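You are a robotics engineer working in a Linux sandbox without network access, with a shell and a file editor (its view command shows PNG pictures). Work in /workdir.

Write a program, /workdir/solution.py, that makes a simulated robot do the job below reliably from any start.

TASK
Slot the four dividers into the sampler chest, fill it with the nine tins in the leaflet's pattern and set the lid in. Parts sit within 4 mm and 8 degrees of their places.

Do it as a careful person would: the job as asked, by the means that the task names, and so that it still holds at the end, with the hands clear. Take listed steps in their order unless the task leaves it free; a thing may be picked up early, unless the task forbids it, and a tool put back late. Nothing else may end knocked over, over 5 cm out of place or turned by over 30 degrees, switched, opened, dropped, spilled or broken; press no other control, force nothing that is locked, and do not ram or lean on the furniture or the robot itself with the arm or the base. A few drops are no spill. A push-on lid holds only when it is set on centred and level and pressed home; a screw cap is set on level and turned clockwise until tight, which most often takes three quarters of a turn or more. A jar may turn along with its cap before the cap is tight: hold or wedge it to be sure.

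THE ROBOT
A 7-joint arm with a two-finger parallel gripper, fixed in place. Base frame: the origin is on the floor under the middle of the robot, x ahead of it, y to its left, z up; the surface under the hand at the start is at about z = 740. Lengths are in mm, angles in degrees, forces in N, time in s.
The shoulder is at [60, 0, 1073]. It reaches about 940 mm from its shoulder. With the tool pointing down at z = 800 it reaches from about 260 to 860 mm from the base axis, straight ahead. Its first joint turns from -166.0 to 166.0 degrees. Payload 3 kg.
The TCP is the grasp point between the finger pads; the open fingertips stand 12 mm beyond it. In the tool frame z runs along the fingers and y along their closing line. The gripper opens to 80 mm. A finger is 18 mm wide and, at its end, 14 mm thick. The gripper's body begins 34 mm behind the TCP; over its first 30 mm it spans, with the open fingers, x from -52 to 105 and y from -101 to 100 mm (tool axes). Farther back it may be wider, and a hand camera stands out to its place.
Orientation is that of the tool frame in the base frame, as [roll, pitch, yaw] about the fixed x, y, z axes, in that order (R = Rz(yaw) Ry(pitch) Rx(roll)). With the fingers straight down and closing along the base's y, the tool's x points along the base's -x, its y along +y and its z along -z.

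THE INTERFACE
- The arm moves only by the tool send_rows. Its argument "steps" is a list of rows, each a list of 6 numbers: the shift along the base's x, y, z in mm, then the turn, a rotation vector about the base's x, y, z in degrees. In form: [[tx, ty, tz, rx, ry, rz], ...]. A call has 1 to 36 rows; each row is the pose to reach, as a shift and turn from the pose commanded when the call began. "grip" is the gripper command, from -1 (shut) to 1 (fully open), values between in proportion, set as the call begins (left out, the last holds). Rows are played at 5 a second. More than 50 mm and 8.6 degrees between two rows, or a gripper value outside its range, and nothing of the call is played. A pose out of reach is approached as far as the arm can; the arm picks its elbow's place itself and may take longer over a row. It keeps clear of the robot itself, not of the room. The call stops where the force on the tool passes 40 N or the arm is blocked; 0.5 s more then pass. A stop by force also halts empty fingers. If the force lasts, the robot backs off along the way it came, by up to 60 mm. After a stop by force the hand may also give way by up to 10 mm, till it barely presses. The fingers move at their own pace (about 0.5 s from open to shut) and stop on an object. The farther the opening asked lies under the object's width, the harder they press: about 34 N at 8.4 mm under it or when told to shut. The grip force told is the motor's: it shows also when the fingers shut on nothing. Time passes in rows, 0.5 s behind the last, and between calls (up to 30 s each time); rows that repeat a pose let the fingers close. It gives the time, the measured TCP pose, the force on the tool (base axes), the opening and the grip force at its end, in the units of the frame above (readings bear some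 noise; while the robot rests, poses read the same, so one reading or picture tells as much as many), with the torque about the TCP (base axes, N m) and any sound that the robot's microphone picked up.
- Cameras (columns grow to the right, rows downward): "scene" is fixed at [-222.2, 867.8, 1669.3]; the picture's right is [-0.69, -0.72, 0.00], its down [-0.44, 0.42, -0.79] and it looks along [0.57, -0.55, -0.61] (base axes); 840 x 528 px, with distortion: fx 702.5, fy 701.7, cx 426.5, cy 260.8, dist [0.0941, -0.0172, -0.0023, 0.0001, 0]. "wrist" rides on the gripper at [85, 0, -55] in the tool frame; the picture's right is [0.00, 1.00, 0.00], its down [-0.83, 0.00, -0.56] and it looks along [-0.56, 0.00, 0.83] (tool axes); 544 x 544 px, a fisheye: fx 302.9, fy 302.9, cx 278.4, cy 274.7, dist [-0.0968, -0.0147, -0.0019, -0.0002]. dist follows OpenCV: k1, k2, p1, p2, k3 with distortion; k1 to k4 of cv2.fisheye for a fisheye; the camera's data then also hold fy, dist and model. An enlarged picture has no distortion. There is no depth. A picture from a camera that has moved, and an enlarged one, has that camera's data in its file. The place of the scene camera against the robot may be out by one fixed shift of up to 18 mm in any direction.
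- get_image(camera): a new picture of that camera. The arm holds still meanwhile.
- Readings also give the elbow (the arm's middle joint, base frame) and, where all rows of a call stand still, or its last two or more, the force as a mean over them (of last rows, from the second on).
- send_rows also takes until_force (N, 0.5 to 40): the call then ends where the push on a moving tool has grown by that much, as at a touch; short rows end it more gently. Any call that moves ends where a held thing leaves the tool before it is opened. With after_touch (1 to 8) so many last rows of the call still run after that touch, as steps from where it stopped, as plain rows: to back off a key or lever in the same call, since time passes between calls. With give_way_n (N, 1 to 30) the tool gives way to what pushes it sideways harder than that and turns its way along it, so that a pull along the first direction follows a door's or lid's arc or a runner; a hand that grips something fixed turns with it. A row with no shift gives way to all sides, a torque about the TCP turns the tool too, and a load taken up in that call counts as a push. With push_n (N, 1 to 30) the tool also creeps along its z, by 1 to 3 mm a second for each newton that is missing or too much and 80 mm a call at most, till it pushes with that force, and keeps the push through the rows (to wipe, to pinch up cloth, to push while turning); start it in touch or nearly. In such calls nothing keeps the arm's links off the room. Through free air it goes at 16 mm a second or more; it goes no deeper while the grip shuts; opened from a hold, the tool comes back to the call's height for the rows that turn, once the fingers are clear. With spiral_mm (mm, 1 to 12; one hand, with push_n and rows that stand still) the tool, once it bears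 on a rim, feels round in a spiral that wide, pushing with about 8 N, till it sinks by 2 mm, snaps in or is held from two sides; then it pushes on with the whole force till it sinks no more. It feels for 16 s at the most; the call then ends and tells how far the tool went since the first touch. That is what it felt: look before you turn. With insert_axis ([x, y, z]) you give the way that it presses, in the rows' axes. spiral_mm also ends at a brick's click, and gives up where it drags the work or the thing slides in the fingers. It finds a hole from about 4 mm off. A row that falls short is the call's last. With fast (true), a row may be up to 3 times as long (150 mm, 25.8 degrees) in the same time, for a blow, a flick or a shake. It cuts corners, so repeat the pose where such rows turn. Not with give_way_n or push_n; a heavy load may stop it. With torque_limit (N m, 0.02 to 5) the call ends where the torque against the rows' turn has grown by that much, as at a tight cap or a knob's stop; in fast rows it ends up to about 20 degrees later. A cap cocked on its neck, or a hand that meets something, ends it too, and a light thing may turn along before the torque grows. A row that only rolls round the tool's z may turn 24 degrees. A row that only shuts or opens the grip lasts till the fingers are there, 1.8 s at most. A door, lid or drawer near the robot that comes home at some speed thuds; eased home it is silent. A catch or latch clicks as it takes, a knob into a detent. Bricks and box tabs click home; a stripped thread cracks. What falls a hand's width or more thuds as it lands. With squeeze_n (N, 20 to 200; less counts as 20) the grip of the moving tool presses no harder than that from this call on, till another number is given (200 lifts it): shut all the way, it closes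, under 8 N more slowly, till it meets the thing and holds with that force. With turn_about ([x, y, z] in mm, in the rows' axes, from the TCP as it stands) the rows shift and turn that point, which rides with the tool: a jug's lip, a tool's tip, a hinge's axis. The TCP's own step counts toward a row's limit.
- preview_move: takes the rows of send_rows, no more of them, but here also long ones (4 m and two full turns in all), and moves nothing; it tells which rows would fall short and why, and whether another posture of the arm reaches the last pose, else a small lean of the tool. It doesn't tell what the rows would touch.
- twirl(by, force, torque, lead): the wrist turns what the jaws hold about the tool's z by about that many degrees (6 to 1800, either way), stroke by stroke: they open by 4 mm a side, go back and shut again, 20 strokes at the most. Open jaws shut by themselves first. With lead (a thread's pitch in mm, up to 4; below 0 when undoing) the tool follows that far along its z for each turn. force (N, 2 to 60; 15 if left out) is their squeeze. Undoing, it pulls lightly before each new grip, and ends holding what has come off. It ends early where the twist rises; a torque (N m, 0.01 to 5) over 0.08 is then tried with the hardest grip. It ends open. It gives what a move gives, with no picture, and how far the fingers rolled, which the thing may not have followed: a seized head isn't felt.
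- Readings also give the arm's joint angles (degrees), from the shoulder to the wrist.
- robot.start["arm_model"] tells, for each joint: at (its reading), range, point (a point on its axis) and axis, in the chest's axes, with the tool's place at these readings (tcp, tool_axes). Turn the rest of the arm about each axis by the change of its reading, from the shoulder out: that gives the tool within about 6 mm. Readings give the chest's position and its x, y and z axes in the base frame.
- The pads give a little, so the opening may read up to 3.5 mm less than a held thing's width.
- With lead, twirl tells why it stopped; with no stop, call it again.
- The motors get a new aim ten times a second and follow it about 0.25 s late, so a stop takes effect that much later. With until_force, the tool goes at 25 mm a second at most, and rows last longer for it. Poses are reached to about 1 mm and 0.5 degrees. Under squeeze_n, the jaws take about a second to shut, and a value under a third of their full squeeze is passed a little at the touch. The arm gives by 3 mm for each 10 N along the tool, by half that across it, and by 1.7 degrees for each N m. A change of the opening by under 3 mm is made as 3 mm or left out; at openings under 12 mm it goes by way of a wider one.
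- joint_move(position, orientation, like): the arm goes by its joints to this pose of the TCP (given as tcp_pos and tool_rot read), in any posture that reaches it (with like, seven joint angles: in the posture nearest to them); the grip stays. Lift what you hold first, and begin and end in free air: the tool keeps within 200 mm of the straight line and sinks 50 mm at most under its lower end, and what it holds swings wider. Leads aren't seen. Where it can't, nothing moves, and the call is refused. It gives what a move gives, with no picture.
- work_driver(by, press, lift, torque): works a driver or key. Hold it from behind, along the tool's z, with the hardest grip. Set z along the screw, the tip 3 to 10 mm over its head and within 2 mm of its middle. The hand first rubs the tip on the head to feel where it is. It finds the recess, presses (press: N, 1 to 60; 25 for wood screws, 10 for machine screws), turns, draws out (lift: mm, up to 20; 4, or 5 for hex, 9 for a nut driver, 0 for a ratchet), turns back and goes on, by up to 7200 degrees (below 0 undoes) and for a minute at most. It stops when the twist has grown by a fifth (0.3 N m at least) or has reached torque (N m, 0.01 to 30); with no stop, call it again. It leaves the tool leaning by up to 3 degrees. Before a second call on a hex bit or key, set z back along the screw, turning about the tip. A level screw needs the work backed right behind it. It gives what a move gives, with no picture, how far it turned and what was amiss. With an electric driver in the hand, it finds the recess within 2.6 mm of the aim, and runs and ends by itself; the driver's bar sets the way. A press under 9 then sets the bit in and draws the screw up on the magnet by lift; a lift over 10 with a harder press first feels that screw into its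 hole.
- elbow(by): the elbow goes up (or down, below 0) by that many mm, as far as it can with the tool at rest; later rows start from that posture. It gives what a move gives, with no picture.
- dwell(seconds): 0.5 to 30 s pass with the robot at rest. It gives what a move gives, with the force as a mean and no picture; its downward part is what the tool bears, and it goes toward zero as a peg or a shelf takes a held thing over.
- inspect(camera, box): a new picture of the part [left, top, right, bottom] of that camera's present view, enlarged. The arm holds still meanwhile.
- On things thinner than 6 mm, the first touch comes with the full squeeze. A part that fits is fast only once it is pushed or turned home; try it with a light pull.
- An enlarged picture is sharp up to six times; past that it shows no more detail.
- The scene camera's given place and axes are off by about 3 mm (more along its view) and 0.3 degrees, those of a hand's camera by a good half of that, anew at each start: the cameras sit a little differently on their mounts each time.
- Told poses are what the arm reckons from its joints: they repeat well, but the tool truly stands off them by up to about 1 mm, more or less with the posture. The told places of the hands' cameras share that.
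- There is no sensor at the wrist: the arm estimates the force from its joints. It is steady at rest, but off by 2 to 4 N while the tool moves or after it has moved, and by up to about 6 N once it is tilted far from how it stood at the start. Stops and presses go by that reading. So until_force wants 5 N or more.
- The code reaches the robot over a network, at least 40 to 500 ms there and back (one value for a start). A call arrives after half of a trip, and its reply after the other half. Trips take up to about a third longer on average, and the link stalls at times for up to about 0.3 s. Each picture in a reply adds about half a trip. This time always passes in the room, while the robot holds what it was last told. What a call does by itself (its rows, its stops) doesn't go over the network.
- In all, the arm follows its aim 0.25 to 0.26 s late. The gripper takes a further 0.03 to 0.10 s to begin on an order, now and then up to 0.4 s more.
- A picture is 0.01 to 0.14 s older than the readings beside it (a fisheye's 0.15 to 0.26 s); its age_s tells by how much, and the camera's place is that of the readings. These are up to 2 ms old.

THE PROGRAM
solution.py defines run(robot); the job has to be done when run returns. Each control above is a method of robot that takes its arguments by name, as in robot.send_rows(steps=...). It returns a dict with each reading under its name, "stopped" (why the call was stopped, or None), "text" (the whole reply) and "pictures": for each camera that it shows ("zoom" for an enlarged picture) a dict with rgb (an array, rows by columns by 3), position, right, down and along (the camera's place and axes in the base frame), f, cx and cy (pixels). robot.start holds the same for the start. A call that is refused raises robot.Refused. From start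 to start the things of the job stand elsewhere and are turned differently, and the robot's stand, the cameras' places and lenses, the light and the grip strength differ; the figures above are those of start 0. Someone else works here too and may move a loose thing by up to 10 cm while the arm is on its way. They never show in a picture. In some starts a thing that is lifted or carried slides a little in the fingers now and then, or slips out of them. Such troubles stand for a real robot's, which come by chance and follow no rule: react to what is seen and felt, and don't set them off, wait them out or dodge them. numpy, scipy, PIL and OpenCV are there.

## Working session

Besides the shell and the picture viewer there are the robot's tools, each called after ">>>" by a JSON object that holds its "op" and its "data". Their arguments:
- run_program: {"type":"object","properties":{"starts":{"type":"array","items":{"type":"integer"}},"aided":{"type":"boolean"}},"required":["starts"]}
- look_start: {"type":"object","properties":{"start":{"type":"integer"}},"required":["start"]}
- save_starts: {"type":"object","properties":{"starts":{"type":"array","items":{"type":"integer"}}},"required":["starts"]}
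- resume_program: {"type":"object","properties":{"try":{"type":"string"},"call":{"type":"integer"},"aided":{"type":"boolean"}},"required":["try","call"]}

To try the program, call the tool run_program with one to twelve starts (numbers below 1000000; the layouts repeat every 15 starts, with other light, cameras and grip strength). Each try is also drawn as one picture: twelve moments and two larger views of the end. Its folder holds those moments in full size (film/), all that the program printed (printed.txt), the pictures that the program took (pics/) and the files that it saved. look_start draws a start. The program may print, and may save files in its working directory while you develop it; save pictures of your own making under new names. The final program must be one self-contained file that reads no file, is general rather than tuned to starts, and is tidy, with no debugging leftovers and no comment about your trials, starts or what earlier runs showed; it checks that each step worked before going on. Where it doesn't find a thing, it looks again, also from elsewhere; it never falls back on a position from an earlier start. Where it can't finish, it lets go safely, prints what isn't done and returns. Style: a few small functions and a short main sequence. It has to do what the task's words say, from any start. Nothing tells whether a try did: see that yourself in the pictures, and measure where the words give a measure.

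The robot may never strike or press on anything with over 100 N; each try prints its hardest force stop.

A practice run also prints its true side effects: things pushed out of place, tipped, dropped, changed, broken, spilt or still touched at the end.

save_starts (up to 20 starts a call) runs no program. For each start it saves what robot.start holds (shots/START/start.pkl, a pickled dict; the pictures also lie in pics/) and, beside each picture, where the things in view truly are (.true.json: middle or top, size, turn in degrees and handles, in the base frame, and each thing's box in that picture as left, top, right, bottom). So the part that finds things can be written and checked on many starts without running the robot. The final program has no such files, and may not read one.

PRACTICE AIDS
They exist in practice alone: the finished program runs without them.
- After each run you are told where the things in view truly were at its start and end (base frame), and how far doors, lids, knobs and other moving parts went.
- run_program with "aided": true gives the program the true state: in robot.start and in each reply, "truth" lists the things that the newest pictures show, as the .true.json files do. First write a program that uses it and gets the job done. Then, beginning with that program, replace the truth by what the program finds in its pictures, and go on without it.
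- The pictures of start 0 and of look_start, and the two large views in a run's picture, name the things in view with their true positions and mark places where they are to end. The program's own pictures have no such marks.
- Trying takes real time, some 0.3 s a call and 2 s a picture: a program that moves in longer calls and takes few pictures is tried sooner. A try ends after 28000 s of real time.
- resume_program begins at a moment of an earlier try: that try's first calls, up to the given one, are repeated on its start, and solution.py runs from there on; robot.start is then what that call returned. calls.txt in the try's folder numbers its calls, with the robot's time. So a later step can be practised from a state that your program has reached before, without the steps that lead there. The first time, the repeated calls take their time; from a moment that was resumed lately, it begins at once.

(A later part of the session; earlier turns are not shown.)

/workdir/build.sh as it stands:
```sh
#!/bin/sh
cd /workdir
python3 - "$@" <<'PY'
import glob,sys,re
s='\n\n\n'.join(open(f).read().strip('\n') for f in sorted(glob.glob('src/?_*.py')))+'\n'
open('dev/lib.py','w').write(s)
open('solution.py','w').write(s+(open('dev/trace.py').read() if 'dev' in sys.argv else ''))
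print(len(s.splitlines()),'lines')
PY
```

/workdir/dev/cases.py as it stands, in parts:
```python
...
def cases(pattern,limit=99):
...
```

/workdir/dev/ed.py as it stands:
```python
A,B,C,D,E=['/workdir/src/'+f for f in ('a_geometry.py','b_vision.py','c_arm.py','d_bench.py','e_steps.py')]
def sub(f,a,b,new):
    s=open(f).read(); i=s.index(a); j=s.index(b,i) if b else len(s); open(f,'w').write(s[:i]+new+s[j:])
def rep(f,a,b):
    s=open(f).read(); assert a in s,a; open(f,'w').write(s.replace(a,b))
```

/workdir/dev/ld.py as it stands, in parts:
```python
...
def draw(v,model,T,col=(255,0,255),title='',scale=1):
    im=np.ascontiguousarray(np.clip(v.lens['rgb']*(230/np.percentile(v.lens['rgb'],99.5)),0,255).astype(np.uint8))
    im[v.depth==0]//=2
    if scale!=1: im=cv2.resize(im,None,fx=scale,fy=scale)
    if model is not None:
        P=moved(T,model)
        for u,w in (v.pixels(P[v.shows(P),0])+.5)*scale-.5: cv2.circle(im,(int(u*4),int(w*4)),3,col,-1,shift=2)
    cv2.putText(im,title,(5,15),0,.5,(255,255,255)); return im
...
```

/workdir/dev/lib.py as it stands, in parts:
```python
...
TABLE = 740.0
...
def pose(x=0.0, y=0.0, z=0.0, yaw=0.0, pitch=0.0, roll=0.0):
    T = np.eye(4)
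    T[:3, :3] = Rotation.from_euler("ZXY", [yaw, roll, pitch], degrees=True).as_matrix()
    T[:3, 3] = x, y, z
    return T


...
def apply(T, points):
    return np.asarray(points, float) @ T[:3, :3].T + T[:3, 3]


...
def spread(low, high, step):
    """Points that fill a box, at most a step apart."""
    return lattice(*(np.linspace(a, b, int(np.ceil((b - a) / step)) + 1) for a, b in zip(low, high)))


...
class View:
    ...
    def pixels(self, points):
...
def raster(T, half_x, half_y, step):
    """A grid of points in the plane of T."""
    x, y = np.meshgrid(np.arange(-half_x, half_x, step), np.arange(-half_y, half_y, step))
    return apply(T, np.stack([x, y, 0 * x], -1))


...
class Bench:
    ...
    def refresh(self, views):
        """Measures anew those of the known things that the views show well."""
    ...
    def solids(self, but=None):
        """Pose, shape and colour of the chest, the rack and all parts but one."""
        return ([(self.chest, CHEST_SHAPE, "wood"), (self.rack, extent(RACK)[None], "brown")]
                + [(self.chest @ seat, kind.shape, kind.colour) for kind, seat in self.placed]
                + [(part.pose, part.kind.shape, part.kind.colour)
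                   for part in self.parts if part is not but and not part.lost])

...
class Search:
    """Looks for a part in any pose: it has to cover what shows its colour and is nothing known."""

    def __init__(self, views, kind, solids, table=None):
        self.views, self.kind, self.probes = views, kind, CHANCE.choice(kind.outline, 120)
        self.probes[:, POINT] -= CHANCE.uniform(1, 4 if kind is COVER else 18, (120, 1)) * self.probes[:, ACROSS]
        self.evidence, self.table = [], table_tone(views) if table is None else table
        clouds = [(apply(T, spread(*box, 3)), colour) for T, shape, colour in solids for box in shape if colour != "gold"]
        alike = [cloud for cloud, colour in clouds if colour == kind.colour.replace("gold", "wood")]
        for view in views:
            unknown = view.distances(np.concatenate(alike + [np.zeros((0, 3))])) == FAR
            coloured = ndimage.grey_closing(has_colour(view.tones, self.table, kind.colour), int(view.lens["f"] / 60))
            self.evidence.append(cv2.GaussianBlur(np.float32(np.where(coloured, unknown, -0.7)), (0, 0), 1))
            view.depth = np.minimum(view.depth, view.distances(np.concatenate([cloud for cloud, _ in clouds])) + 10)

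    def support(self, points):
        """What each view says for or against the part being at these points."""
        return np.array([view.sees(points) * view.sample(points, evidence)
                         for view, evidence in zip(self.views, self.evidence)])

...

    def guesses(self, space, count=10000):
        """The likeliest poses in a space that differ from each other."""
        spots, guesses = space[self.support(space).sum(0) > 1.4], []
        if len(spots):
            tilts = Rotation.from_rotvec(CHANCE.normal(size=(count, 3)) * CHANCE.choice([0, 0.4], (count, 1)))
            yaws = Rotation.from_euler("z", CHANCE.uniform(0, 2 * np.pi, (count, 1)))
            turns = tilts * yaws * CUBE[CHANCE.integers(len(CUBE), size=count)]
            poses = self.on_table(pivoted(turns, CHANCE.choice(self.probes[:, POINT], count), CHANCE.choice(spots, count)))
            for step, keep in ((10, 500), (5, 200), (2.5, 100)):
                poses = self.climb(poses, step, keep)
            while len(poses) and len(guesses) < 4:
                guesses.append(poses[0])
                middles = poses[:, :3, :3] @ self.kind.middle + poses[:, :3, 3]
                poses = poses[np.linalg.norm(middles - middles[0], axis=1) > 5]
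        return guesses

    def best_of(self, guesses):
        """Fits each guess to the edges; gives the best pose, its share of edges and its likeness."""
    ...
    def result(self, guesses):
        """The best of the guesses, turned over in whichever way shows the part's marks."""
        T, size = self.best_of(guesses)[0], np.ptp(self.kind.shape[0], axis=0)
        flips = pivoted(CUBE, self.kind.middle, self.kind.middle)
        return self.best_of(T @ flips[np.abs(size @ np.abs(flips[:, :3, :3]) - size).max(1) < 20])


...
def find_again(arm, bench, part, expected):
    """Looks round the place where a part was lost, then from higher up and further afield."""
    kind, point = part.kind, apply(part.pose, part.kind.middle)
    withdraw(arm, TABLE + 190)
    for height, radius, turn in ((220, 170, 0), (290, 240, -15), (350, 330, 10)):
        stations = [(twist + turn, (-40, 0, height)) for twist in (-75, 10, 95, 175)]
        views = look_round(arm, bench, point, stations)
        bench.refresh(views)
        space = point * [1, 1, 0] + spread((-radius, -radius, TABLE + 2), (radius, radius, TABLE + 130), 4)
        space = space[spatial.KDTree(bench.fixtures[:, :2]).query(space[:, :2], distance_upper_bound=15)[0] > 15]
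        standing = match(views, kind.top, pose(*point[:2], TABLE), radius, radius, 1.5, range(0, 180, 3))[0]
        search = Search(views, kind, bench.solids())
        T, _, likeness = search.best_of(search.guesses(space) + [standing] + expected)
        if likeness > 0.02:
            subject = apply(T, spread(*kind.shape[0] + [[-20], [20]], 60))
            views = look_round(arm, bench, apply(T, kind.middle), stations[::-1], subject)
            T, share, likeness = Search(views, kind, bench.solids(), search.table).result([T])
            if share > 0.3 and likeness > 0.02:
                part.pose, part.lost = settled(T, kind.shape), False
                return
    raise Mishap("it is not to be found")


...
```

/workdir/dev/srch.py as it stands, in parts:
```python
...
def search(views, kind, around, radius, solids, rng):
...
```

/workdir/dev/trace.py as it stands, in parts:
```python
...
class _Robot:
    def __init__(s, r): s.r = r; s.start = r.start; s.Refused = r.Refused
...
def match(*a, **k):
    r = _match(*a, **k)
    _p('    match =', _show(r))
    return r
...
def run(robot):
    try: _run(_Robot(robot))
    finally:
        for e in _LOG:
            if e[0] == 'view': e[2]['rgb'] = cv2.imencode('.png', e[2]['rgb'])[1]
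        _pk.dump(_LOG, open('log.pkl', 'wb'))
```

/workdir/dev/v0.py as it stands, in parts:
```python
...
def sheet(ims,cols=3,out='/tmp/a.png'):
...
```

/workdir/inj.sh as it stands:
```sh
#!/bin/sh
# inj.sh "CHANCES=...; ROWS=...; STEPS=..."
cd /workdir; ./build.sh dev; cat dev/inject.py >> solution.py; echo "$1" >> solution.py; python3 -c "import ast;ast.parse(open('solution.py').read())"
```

>>> {"op": "run_program", "data": {"starts": [70,71,72,73,74,76], "aided": true}}

```text
start 70: the program crashed; ended at 89 s after 51 calls; force stops 0; side effects: none; picture: runs/012_start70/film.png
truly, at the start (base frame, mm): sampler chest middle [459.0, 534.0, 776.0], turned -132.0 degrees; long divider middle [168.0, 657.0, 774.0], turned -15.0 degrees; short divider middle [148.0, 580.0, 774.0], turned -15.0 degrees; long divider middle [178.0, 696.0, 774.0], turned -15.0 degrees; short divider middle [158.0, 618.0, 774.0], turned -15.0 degrees; sampler tin middle [599.0, 620.0, 769.0], turned -154.0 degrees; sampler tin middle [716.0, 367.0, 769.0], turned -87.0 degrees; sampler tin middle [781.0, 264.0, 769.0], turned 2.0 degrees; sampler tin middle [498.0, 277.0, 769.0], turned 87.0 degrees; sampler tin middle [357.0, 373.0, 769.0], turned 117.0 degrees; sampler tin middle [577.0, 214.0, 769.0], turned 134.0 degrees; sampler tin middle [611.0, 486.0, 769.0], turned 113.0 degrees; sampler tin middle [676.0, 138.0, 769.0], turned 152.0 degrees; sampler tin middle [428.0, 343.0, 769.0], turned -136.0 degrees; chest lid middle [360.0, 759.0, 755.0], turned -165.0 degrees
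truly, at the end (base frame, mm): sampler chest middle [460.0, 534.0, 776.0], turned -132.0 degrees; long divider middle [168.0, 657.0, 774.0], turned -14.0 degrees; short divider middle [148.0, 580.0, 774.0], turned -14.0 degrees; long divider middle [443.0, 550.0, 771.0], turned -132.0 degrees; short divider middle [158.0, 618.0, 774.0], turned -14.0 degrees; sampler tin middle [599.0, 620.0, 769.0], turned -154.0 degrees; sampler tin middle [716.0, 367.0, 769.0], turned -87.0 degrees; sampler tin middle [781.0, 264.0, 769.0], turned 2.0 degrees; sampler tin middle [498.0, 277.0, 769.0], turned 87.0 degrees; sampler tin middle [357.0, 373.0, 769.0], turned 117.0 degrees; sampler tin middle [577.0, 214.0, 769.0], turned 134.0 degrees; sampler tin middle [611.0, 486.0, 769.0], turned 113.0 degrees; sampler tin middle [676.0, 138.0, 769.0], turned 152.0 degrees; sampler tin middle [428.0, 343.0, 769.0], turned -136.0 degrees; chest lid middle [360.0, 759.0, 755.0], turned -165.0 degrees; divider stand middle [163.0, 638.0, 751.0], turned -14.0 degrees
long divider: it left the fingers
Traceback (most recent call last):
  File "solution.py", line 1367, in run
    _run0(robot)
    ~~~~~^^^^^^^
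  File "solution.py", line 1332, in run
    try: _run(_Robot(robot))
         ~~~~^^^^^^^^^^^^^^^
  File "solution.py", line 1248, in run
    install(arm, bench, kind, seat)
    ~~~~~~~^^^^^^^^^^^^^^^^^^^^^^^^
  File "solution.py", line 1294, in g
    try: r = f(*a, **k)
             ~^^^^^^^^^
  File "solution.py", line 1221, in install
    if advance(arm, bench, part, seat):
       ~~~~~~~^^^^^^^^^^^^^^^^^^^^^^^^
  File "solution.py", line 1195, in advance
    find_again(arm, bench, part, [bench.chest @ seat, part.origin, part.pose])
    ~~~~~~~~~~^^^^^^^^^^^^^^^^^^^^^^^^^^^^^^^^^^^^^^^^^^^^^^^^^^^^^^^^^^^^^^^^
  File "solution.py", line 1294, in g
    try: r = f(*a, **k)
             ~^^^^^^^^^
  File "solution.py", line 1308, in find_again
    return _find(arm, bench, part, *a)
  File "solution.py", line 1067, in find_again
    T, _, likeness = search.best_of(search.guesses(space) + [standing] + expected)
                                    ~~~~~~~~~~~~~~^^^^^^^
  File "solution.py", line 828, in guesses
    spots, guesses = space[self.support(space).sum(0) > 1.4], []
                           ~~~~~~~~~~~~^^^^^^^
  File "solution.py", line 799, in support
    return np.array([view.sees(points) * view.sample(points, evidence)
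                                         ~~~~~~~~~~~^^^^^^^^^^^^^^^^^^
  File "solution.py", line 202, in sample
    return cv2.remap(image, uv, None, cv2.INTER_LINEAR, borderMode=cv2.BORDER_REPLICATE)
           ~~~~~~~~~^^^^^^^^^^^^^^^^^^^^^^^^^^^^^^^^^^^^^^^^^^^^^^^^^^^^^^^^^^^^^^^^^^^^
cv2.error: OpenCV(4.12.0) /io/opencv/modules/imgproc/src/imgwarp.cpp:1713: error: (-215:Assertion failed) dst.cols < SHRT_MAX && dst.rows < SHRT_MAX && src.cols < SHRT_MAX && src.rows < SHRT_MAX in function 'remap'

start 71: the program crashed; ended at 92 s after 52 calls; force stops 0; side effects: none; picture: runs/012_start71/film.png
truly, at the start (base frame, mm): sampler chest middle [372.0, 593.0, 776.0], turned -145.0 degrees; long divider middle [131.0, 713.0, 774.0], turned -44.0 degrees; short divider middle [76.0, 655.0, 774.0], turned -44.0 degrees; long divider middle [159.0, 742.0, 774.0], turned -44.0 degrees; short divider middle [103.0, 684.0, 774.0], turned -44.0 degrees; sampler tin middle [560.0, 611.0, 769.0], turned -45.0 degrees; sampler tin middle [335.0, 395.0, 769.0], turned -105.0 degrees; sampler tin middle [408.0, 312.0, 769.0], turned -5.0 degrees; sampler tin middle [692.0, 279.0, 769.0], turned 49.0 degrees; sampler tin middle [805.0, 274.0, 769.0], turned -143.0 degrees; sampler tin middle [461.0, 382.0, 769.0], turned 17.0 degrees; sampler tin middle [682.0, 421.0, 769.0], turned -29.0 degrees; sampler tin middle [511.0, 268.0, 769.0], turned 152.0 degrees; sampler tin middle [513.0, 510.0, 769.0], turned 180.0 degrees; chest lid middle [278.0, 794.0, 755.0], turned -51.0 degrees; divider stand middle [117.0, 698.0, 751.0], turned -44.0 degrees
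truly, at the end (base frame, mm): sampler chest middle [372.0, 593.0, 776.0], turned -145.0 degrees; long divider middle [172.0, 732.0, 763.0], turned -50.0 degrees; short divider middle [76.0, 655.0, 774.0], turned -44.0 degrees; long divider middle [359.0, 612.0, 771.0], turned -145.0 degrees; short divider middle [103.0, 684.0, 774.0], turned -44.0 degrees; sampler tin middle [560.0, 611.0, 769.0], turned -45.0 degrees; sampler tin middle [335.0, 395.0, 769.0], turned -105.0 degrees; sampler tin middle [408.0, 312.0, 769.0], turned -5.0 degrees; sampler tin middle [692.0, 279.0, 769.0], turned 49.0 degrees; sampler tin middle [805.0, 274.0, 769.0], turned -143.0 degrees; sampler tin middle [461.0, 382.0, 769.0], turned 17.0 degrees; sampler tin middle [682.0, 421.0, 769.0], turned -29.0 degrees; sampler tin middle [511.0, 268.0, 769.0], turned 152.0 degrees; sampler tin middle [513.0, 510.0, 769.0], turned 180.0 degrees; chest lid middle [278.0, 794.0, 755.0], turned -51.0 degrees; divider stand middle [117.0, 698.0, 751.0], turned -43.0 degrees
long divider: it left the fingers
Traceback (most recent call last):
  File "solution.py", line 1367, in run
    _run0(robot)
    ~~~~~^^^^^^^
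  File "solution.py", line 1332, in run
    try: _run(_Robot(robot))
         ~~~~^^^^^^^^^^^^^^^
  File "solution.py", line 1248, in run
    install(arm, bench, kind, seat)
    ~~~~~~~^^^^^^^^^^^^^^^^^^^^^^^^
  File "solution.py", line 1294, in g
    try: r = f(*a, **k)
             ~^^^^^^^^^
  File "solution.py", line 1221, in install
    if advance(arm, bench, part, seat):
       ~~~~~~~^^^^^^^^^^^^^^^^^^^^^^^^
  File "solution.py", line 1195, in advance
    find_again(arm, bench, part, [bench.chest @ seat, part.origin, part.pose])
    ~~~~~~~~~~^^^^^^^^^^^^^^^^^^^^^^^^^^^^^^^^^^^^^^^^^^^^^^^^^^^^^^^^^^^^^^^^
  File "solution.py", line 1294, in g
    try: r = f(*a, **k)
             ~^^^^^^^^^
  File "solution.py", line 1308, in find_again
    return _find(arm, bench, part, *a)
  File "solution.py", line 1067, in find_again
    T, _, likeness = search.best_of(search.guesses(space) + [standing] + expected)
                                    ~~~~~~~~~~~~~~^^^^^^^
  File "solution.py", line 828, in guesses
    spots, guesses = space[self.support(space).sum(0) > 1.4], []
                           ~~~~~~~~~~~~^^^^^^^
  File "solution.py", line 799, in support
    return np.array([view.sees(points) * view.sample(points, evidence)
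                                         ~~~~~~~~~~~^^^^^^^^^^^^^^^^^^
  File "solution.py", line 202, in sample
    return cv2.remap(image, uv, None, cv2.INTER_LINEAR, borderMode=cv2.BORDER_REPLICATE)
           ~~~~~~~~~^^^^^^^^^^^^^^^^^^^^^^^^^^^^^^^^^^^^^^^^^^^^^^^^^^^^^^^^^^^^^^^^^^^^
cv2.error: OpenCV(4.12.0) /io/opencv/modules/imgproc/src/imgwarp.cpp:1713: error: (-215:Assertion failed) dst.cols < SHRT_MAX && dst.rows < SHRT_MAX && src.cols < SHRT_MAX && src.rows < SHRT_MAX in function 'remap'

start 72: the program ran to its end; ended at 164 s after 85 calls; force stops 0; side effects: none; picture: runs/012_start72/film.png
truly, at the start (base frame, mm): sampler chest middle [496.0, 516.0, 776.0], turned 122.0 degrees; long divider middle [208.0, 547.0, 774.0], turned -29.0 degrees; short divider middle [169.0, 477.0, 774.0], turned -29.0 degrees; long divider middle [227.0, 582.0, 774.0], turned -29.0 degrees; short divider middle [188.0, 512.0, 774.0], turned -29.0 degrees; sampler tin middle [675.0, 172.0, 769.0], turned 24.0 degrees; sampler tin middle [569.0, 252.0, 769.0], turned 30.0 degrees; sampler tin middle [754.0, 246.0, 769.0], turned 59.0 degrees; sampler tin middle [453.0, 291.0, 769.0], turned 3.0 degrees; sampler tin middle [578.0, 135.0, 769.0], turned -176.0 degrees; sampler tin middle [556.0, 354.0, 769.0], turned 62.0 degrees; sampler tin middle [772.0, 91.0, 769.0], turned -154.0 degrees; sampler tin middle [736.0, 358.0, 769.0], turned -81.0 degrees; sampler tin middle [315.0, 432.0, 769.0], turned -70.0 degrees; chest lid middle [331.0, 736.0, 755.0], turned -109.0 degrees; divider stand middle [198.0, 529.0, 751.0], turned -29.0 degrees
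truly, at the end (base frame, mm): sampler chest middle [496.0, 517.0, 776.0], turned 122.0 degrees; long divider middle [476.0, 505.0, 771.0], turned -58.0 degrees; short divider middle [511.0, 494.0, 771.0], turned -148.0 degrees; long divider middle [516.0, 530.0, 771.0], turned -58.0 degrees; short divider middle [481.0, 541.0, 771.0], turned -148.0 degrees; sampler tin middle [675.0, 172.0, 769.0], turned 24.0 degrees; sampler tin middle [569.0, 252.0, 769.0], turned 30.0 degrees; sampler tin middle [754.0, 246.0, 769.0], turned 59.0 degrees; sampler tin middle [453.0, 291.0, 769.0], turned 3.0 degrees; sampler tin middle [578.0, 135.0, 769.0], turned -176.0 degrees; sampler tin middle [556.0, 354.0, 769.0], turned 62.0 degrees; sampler tin middle [772.0, 91.0, 769.0], turned -154.0 degrees; sampler tin middle [736.0, 358.0, 769.0], turned -81.0 degrees; sampler tin middle [315.0, 432.0, 769.0], turned -70.0 degrees; chest lid middle [331.0, 736.0, 755.0], turned -109.0 degrees; leaflet middle [716.0, 677.0, 873.0], turned -45.0 degrees
The chest is assembled.

start 73: the program crashed; ended at 71 s after 34 calls; force stops 0; side effects: none; picture: runs/012_start73/film.png
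truly, at the start (base frame, mm): sampler chest middle [220.0, 410.0, 776.0], turned -118.0 degrees; long divider middle [2.0, 655.0, 774.0], turned -45.0 degrees; short divider middle [-54.0, 599.0, 774.0], turned -45.0 degrees; long divider middle [30.0, 684.0, 774.0], turned -45.0 degrees; short divider middle [-26.0, 627.0, 774.0], turned -45.0 degrees; sampler tin middle [663.0, 294.0, 769.0], turned -33.0 degrees; sampler tin middle [24.0, 497.0, 769.0], turned 47.0 degrees; sampler tin middle [292.0, 573.0, 769.0], turned -108.0 degrees; sampler tin middle [460.0, 136.0, 769.0], turned 89.0 degrees; sampler tin middle [550.0, 431.0, 769.0], turned 140.0 degrees; sampler tin middle [369.0, 266.0, 769.0], turned -129.0 degrees; sampler tin middle [591.0, 215.0, 769.0], turned 178.0 degrees; sampler tin middle [432.0, 338.0, 769.0], turned 176.0 degrees; sampler tin middle [438.0, 476.0, 769.0], turned -64.0 degrees; chest lid middle [78.0, 807.0, 755.0], turned 133.0 degrees; divider stand middle [-12.0, 641.0, 751.0], turned -45.0 degrees
truly, at the end (base frame, mm): sampler chest middle [220.0, 410.0, 776.0], turned -118.0 degrees; long divider middle [2.0, 655.0, 774.0], turned -45.0 degrees; short divider middle [-54.0, 599.0, 774.0], turned -45.0 degrees; long divider middle [30.0, 684.0, 774.0], turned -45.0 degrees; short divider middle [-26.0, 627.0, 774.0], turned -45.0 degrees; sampler tin middle [663.0, 294.0, 769.0], turned -33.0 degrees; sampler tin middle [24.0, 497.0, 769.0], turned 47.0 degrees; sampler tin middle [292.0, 573.0, 769.0], turned -108.0 degrees; sampler tin middle [460.0, 136.0, 769.0], turned 89.0 degrees; sampler tin middle [550.0, 431.0, 769.0], turned 140.0 degrees; sampler tin middle [369.0, 266.0, 769.0], turned -129.0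 degrees; sampler tin middle [591.0, 215.0, 769.0], turned 178.0 degrees; sampler tin middle [432.0, 338.0, 769.0], turned 176.0 degrees; sampler tin middle [438.0, 476.0, 769.0], turned -64.0 degrees; chest lid middle [78.0, 807.0, 755.0], turned 133.0 degrees; divider stand middle [-12.0, 641.0, 751.0], turned -45.0 degrees
long divider: it left the fingers
Traceback (most recent call last):
  File "solution.py", line 1367, in run
    _run0(robot)
    ~~~~~^^^^^^^
  File "solution.py", line 1332, in run
    try: _run(_Robot(robot))
         ~~~~^^^^^^^^^^^^^^^
  File "solution.py", line 1248, in run
    install(arm, bench, kind, seat)
    ~~~~~~~^^^^^^^^^^^^^^^^^^^^^^^^
  File "solution.py", line 1294, in g
    try: r = f(*a, **k)
             ~^^^^^^^^^
  File "solution.py", line 1221, in install
    if advance(arm, bench, part, seat):
       ~~~~~~~^^^^^^^^^^^^^^^^^^^^^^^^
  File "solution.py", line 1195, in advance
    find_again(arm, bench, part, [bench.chest @ seat, part.origin, part.pose])
    ~~~~~~~~~~^^^^^^^^^^^^^^^^^^^^^^^^^^^^^^^^^^^^^^^^^^^^^^^^^^^^^^^^^^^^^^^^
  File "solution.py", line 1294, in g
    try: r = f(*a, **k)
             ~^^^^^^^^^
  File "solution.py", line 1308, in find_again
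    return _find(arm, bench, part, *a)
  File "solution.py", line 1067, in find_again
    T, _, likeness = search.best_of(search.guesses(space) + [standing] + expected)
                                    ~~~~~~~~~~~~~~^^^^^^^
  File "solution.py", line 828, in guesses
    spots, guesses = space[self.support(space).sum(0) > 1.4], []
                           ~~~~~~~~~~~~^^^^^^^
  File "solution.py", line 799, in support
    return np.array([view.sees(points) * view.sample(points, evidence)
                                         ~~~~~~~~~~~^^^^^^^^^^^^^^^^^^
  File "solution.py", line 202, in sample
    return cv2.remap(image, uv, None, cv2.INTER_LINEAR, borderMode=cv2.BORDER_REPLICATE)
           ~~~~~~~~~^^^^^^^^^^^^^^^^^^^^^^^^^^^^^^^^^^^^^^^^^^^^^^^^^^^^^^^^^^^^^^^^^^^^
cv2.error: OpenCV(4.12.0) /io/opencv/modules/imgproc/src/imgwarp.cpp:1713: error: (-215:Assertion failed) dst.cols < SHRT_MAX && dst.rows < SHRT_MAX && src.cols < SHRT_MAX && src.rows < SHRT_MAX in function 'remap'

start 74: the program crashed; ended at 66 s after 34 calls; force stops 0; side effects: none; picture: runs/012_start74/film.png
truly, at the start (base frame, mm): sampler chest middle [446.0, 602.0, 776.0], turned 129.0 degrees; long divider middle [106.0, 685.0, 774.0], turned -31.0 degrees; short divider middle [65.0, 616.0, 774.0], turned -31.0 degrees; long divider middle [127.0, 719.0, 774.0], turned -31.0 degrees; short divider middle [85.0, 650.0, 774.0], turned -31.0 degrees; sampler tin middle [413.0, 434.0, 769.0], turned 162.0 degrees; sampler tin middle [454.0, 247.0, 769.0], turned 31.0 degrees; sampler tin middle [673.0, 332.0, 769.0], turned 28.0 degrees; sampler tin middle [601.0, 101.0, 769.0], turned -21.0 degrees; sampler tin middle [615.0, 513.0, 769.0], turned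 166.0 degrees; sampler tin middle [767.0, 257.0, 769.0], turned 20.0 degrees; sampler tin middle [289.0, 548.0, 769.0], turned -67.0 degrees; sampler tin middle [558.0, 261.0, 769.0], turned -113.0 degrees; sampler tin middle [513.0, 145.0, 769.0], turned -82.0 degrees; chest lid middle [273.0, 782.0, 755.0], turned 129.0 degrees; divider stand middle [96.0, 668.0, 751.0], turned -31.0 degrees
truly, at the end (base frame, mm): sampler chest middle [446.0, 602.0, 776.0], turned 129.0 degrees; long divider middle [106.0, 684.0, 774.0], turned -31.0 degrees; short divider middle [65.0, 616.0, 774.0], turned -31.0 degrees; long divider middle [127.0, 718.0, 774.0], turned -31.0 degrees; short divider middle [85.0, 650.0, 774.0], turned -31.0 degrees; sampler tin middle [413.0, 434.0, 769.0], turned 162.0 degrees; sampler tin middle [454.0, 247.0, 769.0], turned 31.0 degrees; sampler tin middle [673.0, 332.0, 769.0], turned 28.0 degrees; sampler tin middle [601.0, 101.0, 769.0], turned -21.0 degrees; sampler tin middle [615.0, 513.0, 769.0], turned 166.0 degrees; sampler tin middle [767.0, 257.0, 769.0], turned 20.0 degrees; sampler tin middle [289.0, 548.0, 769.0], turned -67.0 degrees; sampler tin middle [558.0, 261.0, 769.0], turned -113.0 degrees; sampler tin middle [513.0, 145.0, 769.0], turned -82.0 degrees; chest lid middle [273.0, 782.0, 755.0], turned 129.0 degrees; divider stand middle [96.0, 667.0, 751.0], turned -31.0 degrees
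long divider: it left the fingers
Traceback (most recent call last):
  File "solution.py", line 1367, in run
    _run0(robot)
    ~~~~~^^^^^^^
  File "solution.py", line 1332, in run
    try: _run(_Robot(robot))
         ~~~~^^^^^^^^^^^^^^^
  File "solution.py", line 1248, in run
    install(arm, bench, kind, seat)
    ~~~~~~~^^^^^^^^^^^^^^^^^^^^^^^^
  File "solution.py", line 1294, in g
    try: r = f(*a, **k)
             ~^^^^^^^^^
  File "solution.py", line 1221, in install
    if advance(arm, bench, part, seat):
       ~~~~~~~^^^^^^^^^^^^^^^^^^^^^^^^
  File "solution.py", line 1195, in advance
    find_again(arm, bench, part, [bench.chest @ seat, part.origin, part.pose])
    ~~~~~~~~~~^^^^^^^^^^^^^^^^^^^^^^^^^^^^^^^^^^^^^^^^^^^^^^^^^^^^^^^^^^^^^^^^
  File "solution.py", line 1294, in g
    try: r = f(*a, **k)
             ~^^^^^^^^^
  File "solution.py", line 1308, in find_again
    return _find(arm, bench, part, *a)
  File "solution.py", line 1067, in find_again
    T, _, likeness = search.best_of(search.guesses(space) + [standing] + expected)
                                    ~~~~~~~~~~~~~~^^^^^^^
  File "solution.py", line 828, in guesses
    spots, guesses = space[self.support(space).sum(0) > 1.4], []
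                           ~~~~~~~~~~~~^^^^^^^
  File "solution.py", line 799, in support
    return np.array([view.sees(points) * view.sample(points, evidence)
                                         ~~~~~~~~~~~^^^^^^^^^^^^^^^^^^
  File "solution.py", line 202, in sample
    return cv2.remap(image, uv, None, cv2.INTER_LINEAR, borderMode=cv2.BORDER_REPLICATE)
           ~~~~~~~~~^^^^^^^^^^^^^^^^^^^^^^^^^^^^^^^^^^^^^^^^^^^^^^^^^^^^^^^^^^^^^^^^^^^^
cv2.error: OpenCV(4.12.0) /io/opencv/modules/imgproc/src/imgwarp.cpp:1713: error: (-215:Assertion failed) dst.cols < SHRT_MAX && dst.rows < SHRT_MAX && src.cols < SHRT_MAX && src.rows < SHRT_MAX in function 'remap'

start 76: the program crashed; ended at 133 s after 72 calls; force stops 0; side effects: none; picture: runs/012_start76/film.png
truly, at the start (base frame, mm): sampler chest middle [535.0, 615.0, 776.0], turned -149.0 degrees; long divider middle [204.0, 700.0, 774.0], turned -35.0 degrees; short divider middle [158.0, 634.0, 774.0], turned -35.0 degrees; long divider middle [227.0, 733.0, 774.0], turned -35.0 degrees; short divider middle [181.0, 667.0, 774.0], turned -35.0 degrees; sampler tin middle [708.0, 370.0, 769.0], turned -23.0 degrees; sampler tin middle [628.0, 315.0, 769.0], turned -134.0 degrees; sampler tin middle [605.0, 435.0, 769.0], turned 95.0 degrees; sampler tin middle [661.0, 479.0, 769.0], turned 131.0 degrees; sampler tin middle [484.0, 299.0, 769.0], turned 20.0 degrees; sampler tin middle [757.0, 497.0, 769.0], turned -52.0 degrees; sampler tin middle [411.0, 403.0, 769.0], turned -139.0 degrees; sampler tin middle [566.0, 230.0, 769.0], turned 174.0 degrees; sampler tin middle [363.0, 530.0, 769.0], turned 20.0 degrees; chest lid middle [380.0, 803.0, 755.0], turned 179.0 degrees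; divider stand middle [193.0, 683.0, 751.0], turned -35.0 degrees
truly, at the end (base frame, mm): sampler chest middle [536.0, 614.0, 776.0], turned -149.0 degrees; long divider middle [548.0, 595.0, 771.0], turned -149.0 degrees; short divider middle [160.0, 635.0, 774.0], turned -34.0 degrees; long divider middle [524.0, 634.0, 771.0], turned -149.0 degrees; short divider middle [184.0, 667.0, 774.0], turned -34.0 degrees; sampler tin middle [708.0, 370.0, 769.0], turned -23.0 degrees; sampler tin middle [628.0, 315.0, 769.0], turned -134.0 degrees; sampler tin middle [605.0, 435.0, 769.0], turned 95.0 degrees; sampler tin middle [661.0, 479.0, 769.0], turned 131.0 degrees; sampler tin middle [484.0, 299.0, 769.0], turned 20.0 degrees; sampler tin middle [757.0, 497.0, 769.0], turned -52.0 degrees; sampler tin middle [411.0, 403.0, 769.0], turned -139.0 degrees; sampler tin middle [566.0, 230.0, 769.0], turned 174.0 degrees; sampler tin middle [363.0, 530.0, 769.0], turned 20.0 degrees; chest lid middle [380.0, 803.0, 755.0], turned 179.0 degrees; divider stand middle [194.0, 684.0, 751.0], turned -34.0 degrees
short divider: it left the fingers
Traceback (most recent call last):
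  File "solution.py", line 1367, in run
    _run0(robot)
    ~~~~~^^^^^^^
  File "solution.py", line 1332, in run
    try: _run(_Robot(robot))
         ~~~~^^^^^^^^^^^^^^^
  File "solution.py", line 1248, in run
    install(arm, bench, kind, seat)
    ~~~~~~~^^^^^^^^^^^^^^^^^^^^^^^^
  File "solution.py", line 1294, in g
    try: r = f(*a, **k)
             ~^^^^^^^^^
  File "solution.py", line 1221, in install
    if advance(arm, bench, part, seat):
       ~~~~~~~^^^^^^^^^^^^^^^^^^^^^^^^
  File "solution.py", line 1195, in advance
    find_again(arm, bench, part, [bench.chest @ seat, part.origin, part.pose])
    ~~~~~~~~~~^^^^^^^^^^^^^^^^^^^^^^^^^^^^^^^^^^^^^^^^^^^^^^^^^^^^^^^^^^^^^^^^
  File "solution.py", line 1294, in g
    try: r = f(*a, **k)
             ~^^^^^^^^^
  File "solution.py", line 1308, in find_again
    return _find(arm, bench, part, *a)
  File "solution.py", line 1067, in find_again
    T, _, likeness = search.best_of(search.guesses(space) + [standing] + expected)
                                    ~~~~~~~~~~~~~~^^^^^^^
  File "solution.py", line 828, in guesses
    spots, guesses = space[self.support(space).sum(0) > 1.4], []
                           ~~~~~~~~~~~~^^^^^^^
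  File "solution.py", line 799, in support
    return np.array([view.sees(points) * view.sample(points, evidence)
                                         ~~~~~~~~~~~^^^^^^^^^^^^^^^^^^
  File "solution.py", line 202, in sample
    return cv2.remap(image, uv, None, cv2.INTER_LINEAR, borderMode=cv2.BORDER_REPLICATE)
           ~~~~~~~~~^^^^^^^^^^^^^^^^^^^^^^^^^^^^^^^^^^^^^^^^^^^^^^^^^^^^^^^^^^^^^^^^^^^^
cv2.error: OpenCV(4.12.0) /io/opencv/modules/imgproc/src/imgwarp.cpp:1713: error: (-215:Assertion failed) dst.cols < SHRT_MAX && dst.rows < SHRT_MAX && src.cols < SHRT_MAX && src.rows < SHRT_MAX in function 'remap'
```

```bash
cd /workdir; cat > /tmp/e1.py <<'EOF'
from ed import *
sub(E,'        space = point * [1, 1, 0]','        standing =','')
rep(E,'search = Search(views, kind, bench.solids())','search = Search(views, kind, bench)')
rep(E,'search.guesses(space)','search.guesses(point, radius)')
rep(E,'Search(views, kind, bench.solids(), search.table)','Search(views, kind, bench, search.table)')
rep(D,'def __init__(self, views, kind, solids, table=None):','def __init__(self, views, kind, bench, table=None):')
rep(D,'''        clouds = [(apply(T, spread(*box, 3)), colour) for T, shape, colour in solids for box in shape if colour != "gold"]
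''','''        self.fixtures = spatial.KDTree(bench.fixtures[:, :2])
        clouds = [(apply(T, spread(*box, 3)), colour)
                  for T, shape, colour in bench.solids() for box in shape if colour != "gold"]
''')
sub(D,'    def guesses(self, space','        if len(spots):','''    def guesses(self, point, radius, count=10000):
        """The likeliest poses round a point that differ from each other."""
        layers = (raster(pose(*point[:2], TABLE + z), radius, radius, 4) for z in range(2, 130, 4))
        spots = np.concatenate([layer[self.support(layer).sum(0) > 1.4] for layer in layers])
        spots, guesses = spots[self.fixtures.query(spots[:, :2])[0] > 15], []
''')
EOF
PYTHONPATH=dev python3 /tmp/e1.py && ./build.sh && cd dev && cat > u5.py <<'EOF'
from cases import *
ims=[]; ev=[]
for c in cases(sys.argv[1],int(sys.argv[3]) if len(sys.argv)>3 else 99):
    if sys.argv[2] not in c.name: continue
    t0=time.time(); k=c.kind; b=c.bench; b.refresh(c.views); p=apply(c.last,k.middle)
    S=Search(c.views,k,b)
    standing = match(c.views, k.top, pose(*p[:2], TABLE), 170, 170, 1.5, range(0, 180, 3))[0]
    T,s,l=S.best_of(S.guesses(p,170)+[standing]+c.expected); T,s,l=S.result([T])
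    m=apply(T,k.middle); t=c.true
    print(c.run[:3],c.run[-2:],c.n,c.name,f'{time.time()-t0:.0f}s share {s:.2f} like {l:.2f}','err',(m-t['centre']).round(1),'tilt',round(np.degrees(np.arccos(T[2,2].clip(-1,1)))),t['tilt'],'z',t['centre'][2],flush=True)
    v=c.views[1]; u=np.int32(v.pixels(m)).clip(130,413); im=draw(v,k.model,T); e=np.uint8(np.clip(S.evidence[1]*127+128,0,255))[...,None].repeat(3,2)
    im=np.hstack([x[u[1]-130:u[1]+130,u[0]-130:u[0]+130] for x in (im,e)]); cv2.putText(im,f'{c.run[-2:]} {c.n}',(5,15),0,.5,(255,255,255)); ims.append(im)
sheet(ims[:24],4,f'/tmp/{sys.argv[2]}.png')
EOF
(timeout 500 python3 u5.py '012_*' div > /tmp/o1 2>&1 &  timeout 500 python3 u5.py '0[01][09]_*' tin > /tmp/o2 2>&1; wait); cat /tmp/o1 /tmp/o2
```

```text
1254 lines
012 70 42 long divider 8s share 0.74 like 0.46 err [ 0.8 -0.5  0.4] tilt 1 0 z 774.0
012 71 43 long divider 7s share 0.65 like 1.70 err [-0.4 -0.5  0.3] tilt 90 90 z 763.0
012 73 25 long divider 8s share 0.54 like 0.60 err [ 1.2 -0.4  4.7] tilt 179 1 z 774.0
012 74 25 long divider 8s share 0.68 like 0.56 err [-0.1  0.7  0. ] tilt 1 0 z 774.0
012 76 63 short divider 8s share 0.62 like 0.50 err [-0.2  0.3  0.9] tilt 2 0 z 774.0
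009 45 97 red tin 11s share 0.58 like 0.82 err [-0.6 -0.1 -0.3] tilt 88 90 z 760.0
009 45 135 red tin 11s share 0.53 like 0.91 err [ 1.3 -0.9 -0.7] tilt 89 90 z 760.0
009 46 77 yellow tin 10s share 0.53 like 0.40 err [-0.4  0.5  0.6] tilt 0 0 z 769.0
009 49 43 yellow tin 10s share 0.46 like 0.59 err [-78.9  27.4   8.3] tilt 2 90 z 760.0
009 49 79 green tin 8s share 0.19 like 0.14 err [ 6.7 -2.6  6.4] tilt 85 0 z 774.0
009 50 44 red tin 3s share 0.57 like -0.00 err [ 38.7 308.7 739.1] tilt 2 180 z 29.0
009 52 44 green tin 8s share 0.49 like 0.54 err [-0.3 -0.   0.5] tilt 90 90 z 760.0
009 53 45 red tin 8s share 0.65 like 0.47 err [ 0.8  0.8 -0.5] tilt 91 90 z 765.0
009 53 83 yellow tin 8s share 0.42 like 0.66 err [-0.2 -0.9  0.8] tilt 177 180 z 774.0
009 56 60 red tin 8s share 0.42 like 0.84 err [ 0.2 -0.3 -0.9] tilt 179 0 z 769.0
009 56 96 red tin 8s share 0.47 like 0.62 err [-1.7 -0.9 -0.6] tilt 88 90 z 760.0
009 57 60 red tin 8s share 0.57 like 0.74 err [ 1.3  0.7 -1.8] tilt 88 90 z 760.0
009 57 96 yellow tin 8s share 0.57 like 0.62 err [ 0.1  0.1 -1.7] tilt 88 90 z 765.0
010 31 142 green tin 9s share 0.57 like 0.65 err [2.9 6.6 2.9] tilt 158 0 z 774.0
010 36 130 green tin 8s share 0.46 like 0.55 err [0.1 0.3 1.4] tilt 2 0 z 769.0
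010 36 235 red tin 7s share 0.46 like 0.74 err [-0.4  0.1 -0.6] tilt 0 0 z 769.0
010 40 94 yellow tin 8s share 0.46 like 0.45 err [ 2.9 -0.8  1.9] tilt 4 0 z 769.0
```

```bash
cd /workdir; ./inj.sh "CHANCES=dict(divider=0.6,tin=1,lid=1); ROWS=(2,10); STEPS=(0,1,2,3,4,5,6)"
```

```text
1254 lines
```

>>> {"op": "run_program", "data": {"starts": [70,71,73,74,76], "aided": true}}

```text
start 70: the program ran to its end; ended at 957 s after 477 calls; force stops 0; side effects: none; picture: runs/013_start70/film.png
truly, at the start (base frame, mm): sampler chest middle [459.0, 534.0, 776.0], turned -132.0 degrees; long divider middle [168.0, 657.0, 774.0], turned -15.0 degrees; short divider middle [148.0, 580.0, 774.0], turned -15.0 degrees; long divider middle [178.0, 696.0, 774.0], turned -15.0 degrees; short divider middle [158.0, 618.0, 774.0], turned -15.0 degrees; sampler tin middle [599.0, 620.0, 769.0], turned -154.0 degrees; sampler tin middle [716.0, 367.0, 769.0], turned -87.0 degrees; sampler tin middle [781.0, 264.0, 769.0], turned 2.0 degrees; sampler tin middle [498.0, 277.0, 769.0], turned 87.0 degrees; sampler tin middle [357.0, 373.0, 769.0], turned 117.0 degrees; sampler tin middle [577.0, 214.0, 769.0], turned 134.0 degrees; sampler tin middle [611.0, 486.0, 769.0], turned 113.0 degrees; sampler tin middle [676.0, 138.0, 769.0], turned 152.0 degrees; sampler tin middle [428.0, 343.0, 769.0], turned -136.0 degrees; chest lid middle [360.0, 759.0, 755.0], turned -165.0 degrees
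truly, at the end (base frame, mm): sampler chest middle [460.0, 537.0, 776.0], turned -132.0 degrees; long divider middle [477.0, 522.0, 771.0], turned -132.0 degrees; short divider middle [479.0, 558.0, 771.0], turned 138.0 degrees; long divider middle [442.0, 553.0, 771.0], turned -132.0 degrees; short divider middle [441.0, 516.0, 771.0], turned -42.0 degrees; sampler tin middle [599.0, 620.0, 769.0], turned -154.0 degrees; sampler tin middle [424.0, 569.0, 774.0], turned 49.0 degrees; sampler tin middle [463.0, 611.0, 774.0], turned 49.0 degrees; sampler tin middle [498.0, 277.0, 769.0], turned 87.0 degrees; sampler tin middle [386.0, 526.0, 774.0], turned -130.0 degrees; sampler tin middle [577.0, 214.0, 769.0], turned 134.0 degrees; sampler tin middle [611.0, 486.0, 769.0], turned 113.0 degrees; sampler tin middle [676.0, 138.0, 769.0], turned 152.0 degrees; sampler tin middle [428.0, 343.0, 769.0], turned -136.0 degrees; chest lid middle [360.0, 759.0, 755.0], turned -165.0 degrees; leaflet middle [692.0, 763.0, 873.0], turned -45.0 degrees
long divider: it left the fingers
short divider: it left the fingers
short divider: it catches on its way in
short divider: the fingers shut to 0.0 mm
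short divider: it is not where it stood
yellow tin: it left the fingers
red tin: it left the fingers
green tin: it left the fingers
green tin: the fingers shut to 0.0 mm
The chest is assembled.

start 71: the program ran to its end; ended at 844 s after 333 calls; force stops 0; side effects: chest long on the floor; picture: runs/013_start71/film.png
truly, at the start (base frame, mm): sampler chest middle [372.0, 593.0, 776.0], turned -145.0 degrees; long divider middle [131.0, 713.0, 774.0], turned -44.0 degrees; short divider middle [76.0, 655.0, 774.0], turned -44.0 degrees; long divider middle [159.0, 742.0, 774.0], turned -44.0 degrees; short divider middle [103.0, 684.0, 774.0], turned -44.0 degrees; sampler tin middle [560.0, 611.0, 769.0], turned -45.0 degrees; sampler tin middle [335.0, 395.0, 769.0], turned -105.0 degrees; sampler tin middle [408.0, 312.0, 769.0], turned -5.0 degrees; sampler tin middle [692.0, 279.0, 769.0], turned 49.0 degrees; sampler tin middle [805.0, 274.0, 769.0], turned -143.0 degrees; sampler tin middle [461.0, 382.0, 769.0], turned 17.0 degrees; sampler tin middle [682.0, 421.0, 769.0], turned -29.0 degrees; sampler tin middle [511.0, 268.0, 769.0], turned 152.0 degrees; sampler tin middle [513.0, 510.0, 769.0], turned 180.0 degrees; chest lid middle [278.0, 794.0, 755.0], turned -51.0 degrees; divider stand middle [117.0, 698.0, 751.0], turned -44.0 degrees
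truly, at the end (base frame, mm): sampler chest middle [374.0, 594.0, 776.0], turned -145.0 degrees; long divider middle [366.0, -110.0, 1.0], turned -87.0 degrees; short divider middle [80.0, 658.0, 774.0], turned -38.0 degrees; long divider middle [360.0, 613.0, 771.0], turned -145.0 degrees; short divider middle [103.0, 691.0, 774.0], turned -38.0 degrees; sampler tin middle [560.0, 611.0, 769.0], turned -45.0 degrees; sampler tin middle [335.0, 395.0, 769.0], turned -105.0 degrees; sampler tin middle [408.0, 312.0, 769.0], turned -5.0 degrees; sampler tin middle [692.0, 279.0, 769.0], turned 49.0 degrees; sampler tin middle [805.0, 274.0, 769.0], turned -143.0 degrees; sampler tin middle [461.0, 382.0, 769.0], turned 17.0 degrees; sampler tin middle [682.0, 421.0, 769.0], turned -29.0 degrees; sampler tin middle [511.0, 268.0, 769.0], turned 152.0 degrees; sampler tin middle [513.0, 510.0, 769.0], turned 180.0 degrees; chest lid middle [278.0, 794.0, 755.0], turned -51.0 degrees
long divider: it left the fingers
long divider: the fingers shut to 1.9 mm
long divider: it is not where it stood
long divider: it is not where it stood
long divider: it is not where it stood
long divider: it is not to be found
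Not finished: the long divider could not be put in

start 73: the program ran to its end; ended at 1478 s after 507 calls; force stops 1, the hardest at 42 N; side effects: none; picture: runs/013_start73/film.png
truly, at the start (base frame, mm): sampler chest middle [220.0, 410.0, 776.0], turned -118.0 degrees; long divider middle [2.0, 655.0, 774.0], turned -45.0 degrees; short divider middle [-54.0, 599.0, 774.0], turned -45.0 degrees; long divider middle [30.0, 684.0, 774.0], turned -45.0 degrees; short divider middle [-26.0, 627.0, 774.0], turned -45.0 degrees; sampler tin middle [663.0, 294.0, 769.0], turned -33.0 degrees; sampler tin middle [24.0, 497.0, 769.0], turned 47.0 degrees; sampler tin middle [292.0, 573.0, 769.0], turned -108.0 degrees; sampler tin middle [460.0, 136.0, 769.0], turned 89.0 degrees; sampler tin middle [550.0, 431.0, 769.0], turned 140.0 degrees; sampler tin middle [369.0, 266.0, 769.0], turned -129.0 degrees; sampler tin middle [591.0, 215.0, 769.0], turned 178.0 degrees; sampler tin middle [432.0, 338.0, 769.0], turned 176.0 degrees; sampler tin middle [438.0, 476.0, 769.0], turned -64.0 degrees; chest lid middle [78.0, 807.0, 755.0], turned 133.0 degrees; divider stand middle [-12.0, 641.0, 751.0], turned -45.0 degrees
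truly, at the end (base frame, mm): sampler chest middle [221.0, 409.0, 776.0], turned -118.0 degrees; long divider middle [242.0, 398.0, 771.0], turned -118.0 degrees; short divider middle [185.0, 675.0, 741.0], turned -180.0 degrees; long divider middle [201.0, 420.0, 771.0], turned -118.0 degrees; short divider middle [208.0, 384.0, 771.0], turned -28.0 degrees; sampler tin middle [663.0, 294.0, 769.0], turned -33.0 degrees; sampler tin middle [24.0, 497.0, 769.0], turned 47.0 degrees; sampler tin middle [292.0, 573.0, 769.0], turned -108.0 degrees; sampler tin middle [460.0, 136.0, 769.0], turned 89.0 degrees; sampler tin middle [550.0, 431.0, 769.0], turned 140.0 degrees; sampler tin middle [369.0, 266.0, 769.0], turned -129.0 degrees; sampler tin middle [591.0, 215.0, 769.0], turned 178.0 degrees; sampler tin middle [432.0, 338.0, 769.0], turned 176.0 degrees; sampler tin middle [438.0, 476.0, 769.0], turned -64.0 degrees; chest lid middle [79.0, 806.0, 755.0], turned 133.0 degrees; divider stand middle [-16.0, 637.0, 751.0], turned -45.0 degrees
long divider: it left the fingers
long divider: it left the fingers
long divider: the fingers shut to 0.0 mm
long divider: the fingers shut to 0.0 mm
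short divider: it left the fingers
short divider: it left the fingers
short divider: it is not where it stood
short divider: it is not where it stood
short divider: it is not where it stood
Not finished: the short divider could not be put in

start 74: the program ran to its end; ended at 1088 s after 441 calls; force stops 0; side effects: chest short is still touched; picture: runs/013_start74/film.png
truly, at the start (base frame, mm): sampler chest middle [446.0, 602.0, 776.0], turned 129.0 degrees; long divider middle [106.0, 685.0, 774.0], turned -31.0 degrees; short divider middle [65.0, 616.0, 774.0], turned -31.0 degrees; long divider middle [127.0, 719.0, 774.0], turned -31.0 degrees; short divider middle [85.0, 650.0, 774.0], turned -31.0 degrees; sampler tin middle [413.0, 434.0, 769.0], turned 162.0 degrees; sampler tin middle [454.0, 247.0, 769.0], turned 31.0 degrees; sampler tin middle [673.0, 332.0, 769.0], turned 28.0 degrees; sampler tin middle [601.0, 101.0, 769.0], turned -21.0 degrees; sampler tin middle [615.0, 513.0, 769.0], turned 166.0 degrees; sampler tin middle [767.0, 257.0, 769.0], turned 20.0 degrees; sampler tin middle [289.0, 548.0, 769.0], turned -67.0 degrees; sampler tin middle [558.0, 261.0, 769.0], turned -113.0 degrees; sampler tin middle [513.0, 145.0, 769.0], turned -82.0 degrees; chest lid middle [273.0, 782.0, 755.0], turned 129.0 degrees; divider stand middle [96.0, 668.0, 751.0], turned -31.0 degrees
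truly, at the end (base frame, mm): sampler chest middle [448.0, 602.0, 776.0], turned 130.0 degrees; long divider middle [430.0, 587.0, 771.0], turned -50.0 degrees; short divider middle [466.0, 580.0, 898.0], turned 40.0 degrees; long divider middle [466.0, 617.0, 771.0], turned -50.0 degrees; short divider middle [430.0, 624.0, 771.0], turned -140.0 degrees; sampler tin middle [413.0, 434.0, 769.0], turned 162.0 degrees; sampler tin middle [454.0, 247.0, 769.0], turned 31.0 degrees; sampler tin middle [673.0, 332.0, 769.0], turned 28.0 degrees; sampler tin middle [601.0, 101.0, 769.0], turned -21.0 degrees; sampler tin middle [615.0, 513.0, 769.0], turned 166.0 degrees; sampler tin middle [767.0, 257.0, 769.0], turned 20.0 degrees; sampler tin middle [289.0, 548.0, 769.0], turned -67.0 degrees; sampler tin middle [558.0, 261.0, 769.0], turned -113.0 degrees; sampler tin middle [513.0, 145.0, 769.0], turned -82.0 degrees; chest lid middle [273.0, 782.0, 755.0], turned 129.0 degrees; leaflet middle [592.0, 800.0, 873.0], turned -45.0 degrees
long divider: it left the fingers
short divider: it left the fingers
short divider: it left the fingers
short divider: it is not where it stood
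short divider: the fingers shut to 0.0 mm
short divider: it catches on its way in
short divider: it catches on its way in
Not finished: the short divider could not be put in

start 76: the program ran to its end; ended at 1055 s after 488 calls; force stops 0; side effects: none; picture: runs/013_start76/film.png
truly, at the start (base frame, mm): sampler chest middle [535.0, 615.0, 776.0], turned -149.0 degrees; long divider middle [204.0, 700.0, 774.0], turned -35.0 degrees; short divider middle [158.0, 634.0, 774.0], turned -35.0 degrees; long divider middle [227.0, 733.0, 774.0], turned -35.0 degrees; short divider middle [181.0, 667.0, 774.0], turned -35.0 degrees; sampler tin middle [708.0, 370.0, 769.0], turned -23.0 degrees; sampler tin middle [628.0, 315.0, 769.0], turned -134.0 degrees; sampler tin middle [605.0, 435.0, 769.0], turned 95.0 degrees; sampler tin middle [661.0, 479.0, 769.0], turned 131.0 degrees; sampler tin middle [484.0, 299.0, 769.0], turned 20.0 degrees; sampler tin middle [757.0, 497.0, 769.0], turned -52.0 degrees; sampler tin middle [411.0, 403.0, 769.0], turned -139.0 degrees; sampler tin middle [566.0, 230.0, 769.0], turned 174.0 degrees; sampler tin middle [363.0, 530.0, 769.0], turned 20.0 degrees; chest lid middle [380.0, 803.0, 755.0], turned 179.0 degrees; divider stand middle [193.0, 683.0, 751.0], turned -35.0 degrees
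truly, at the end (base frame, mm): sampler chest middle [535.0, 616.0, 776.0], turned -148.0 degrees; long divider middle [547.0, 597.0, 771.0], turned -148.0 degrees; short divider middle [559.0, 632.0, 771.0], turned -59.0 degrees; long divider middle [523.0, 636.0, 771.0], turned -149.0 degrees; short divider middle [511.0, 602.0, 771.0], turned -58.0 degrees; sampler tin middle [708.0, 370.0, 769.0], turned -23.0 degrees; sampler tin middle [512.0, 658.0, 774.0], turned 31.0 degrees; sampler tin middle [605.0, 435.0, 769.0], turned 95.0 degrees; sampler tin middle [661.0, 479.0, 769.0], turned 131.0 degrees; sampler tin middle [463.0, 627.0, 774.0], turned 31.0 degrees; sampler tin middle [757.0, 497.0, 769.0], turned -52.0 degrees; sampler tin middle [559.0, 685.0, 774.0], turned 31.0 degrees; sampler tin middle [566.0, 230.0, 769.0], turned 174.0 degrees; sampler tin middle [363.0, 530.0, 769.0], turned 20.0 degrees; chest lid middle [380.0, 803.0, 755.0], turned 179.0 degrees; leaflet middle [702.0, 816.0, 873.0], turned -45.0 degrees
short divider: it left the fingers
short divider: it left the fingers
short divider: it is not where it stood
yellow tin: it left the fingers
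red tin: it left the fingers
green tin: it left the fingers
green tin: the hand met something on its way down
The chest is assembled.
```

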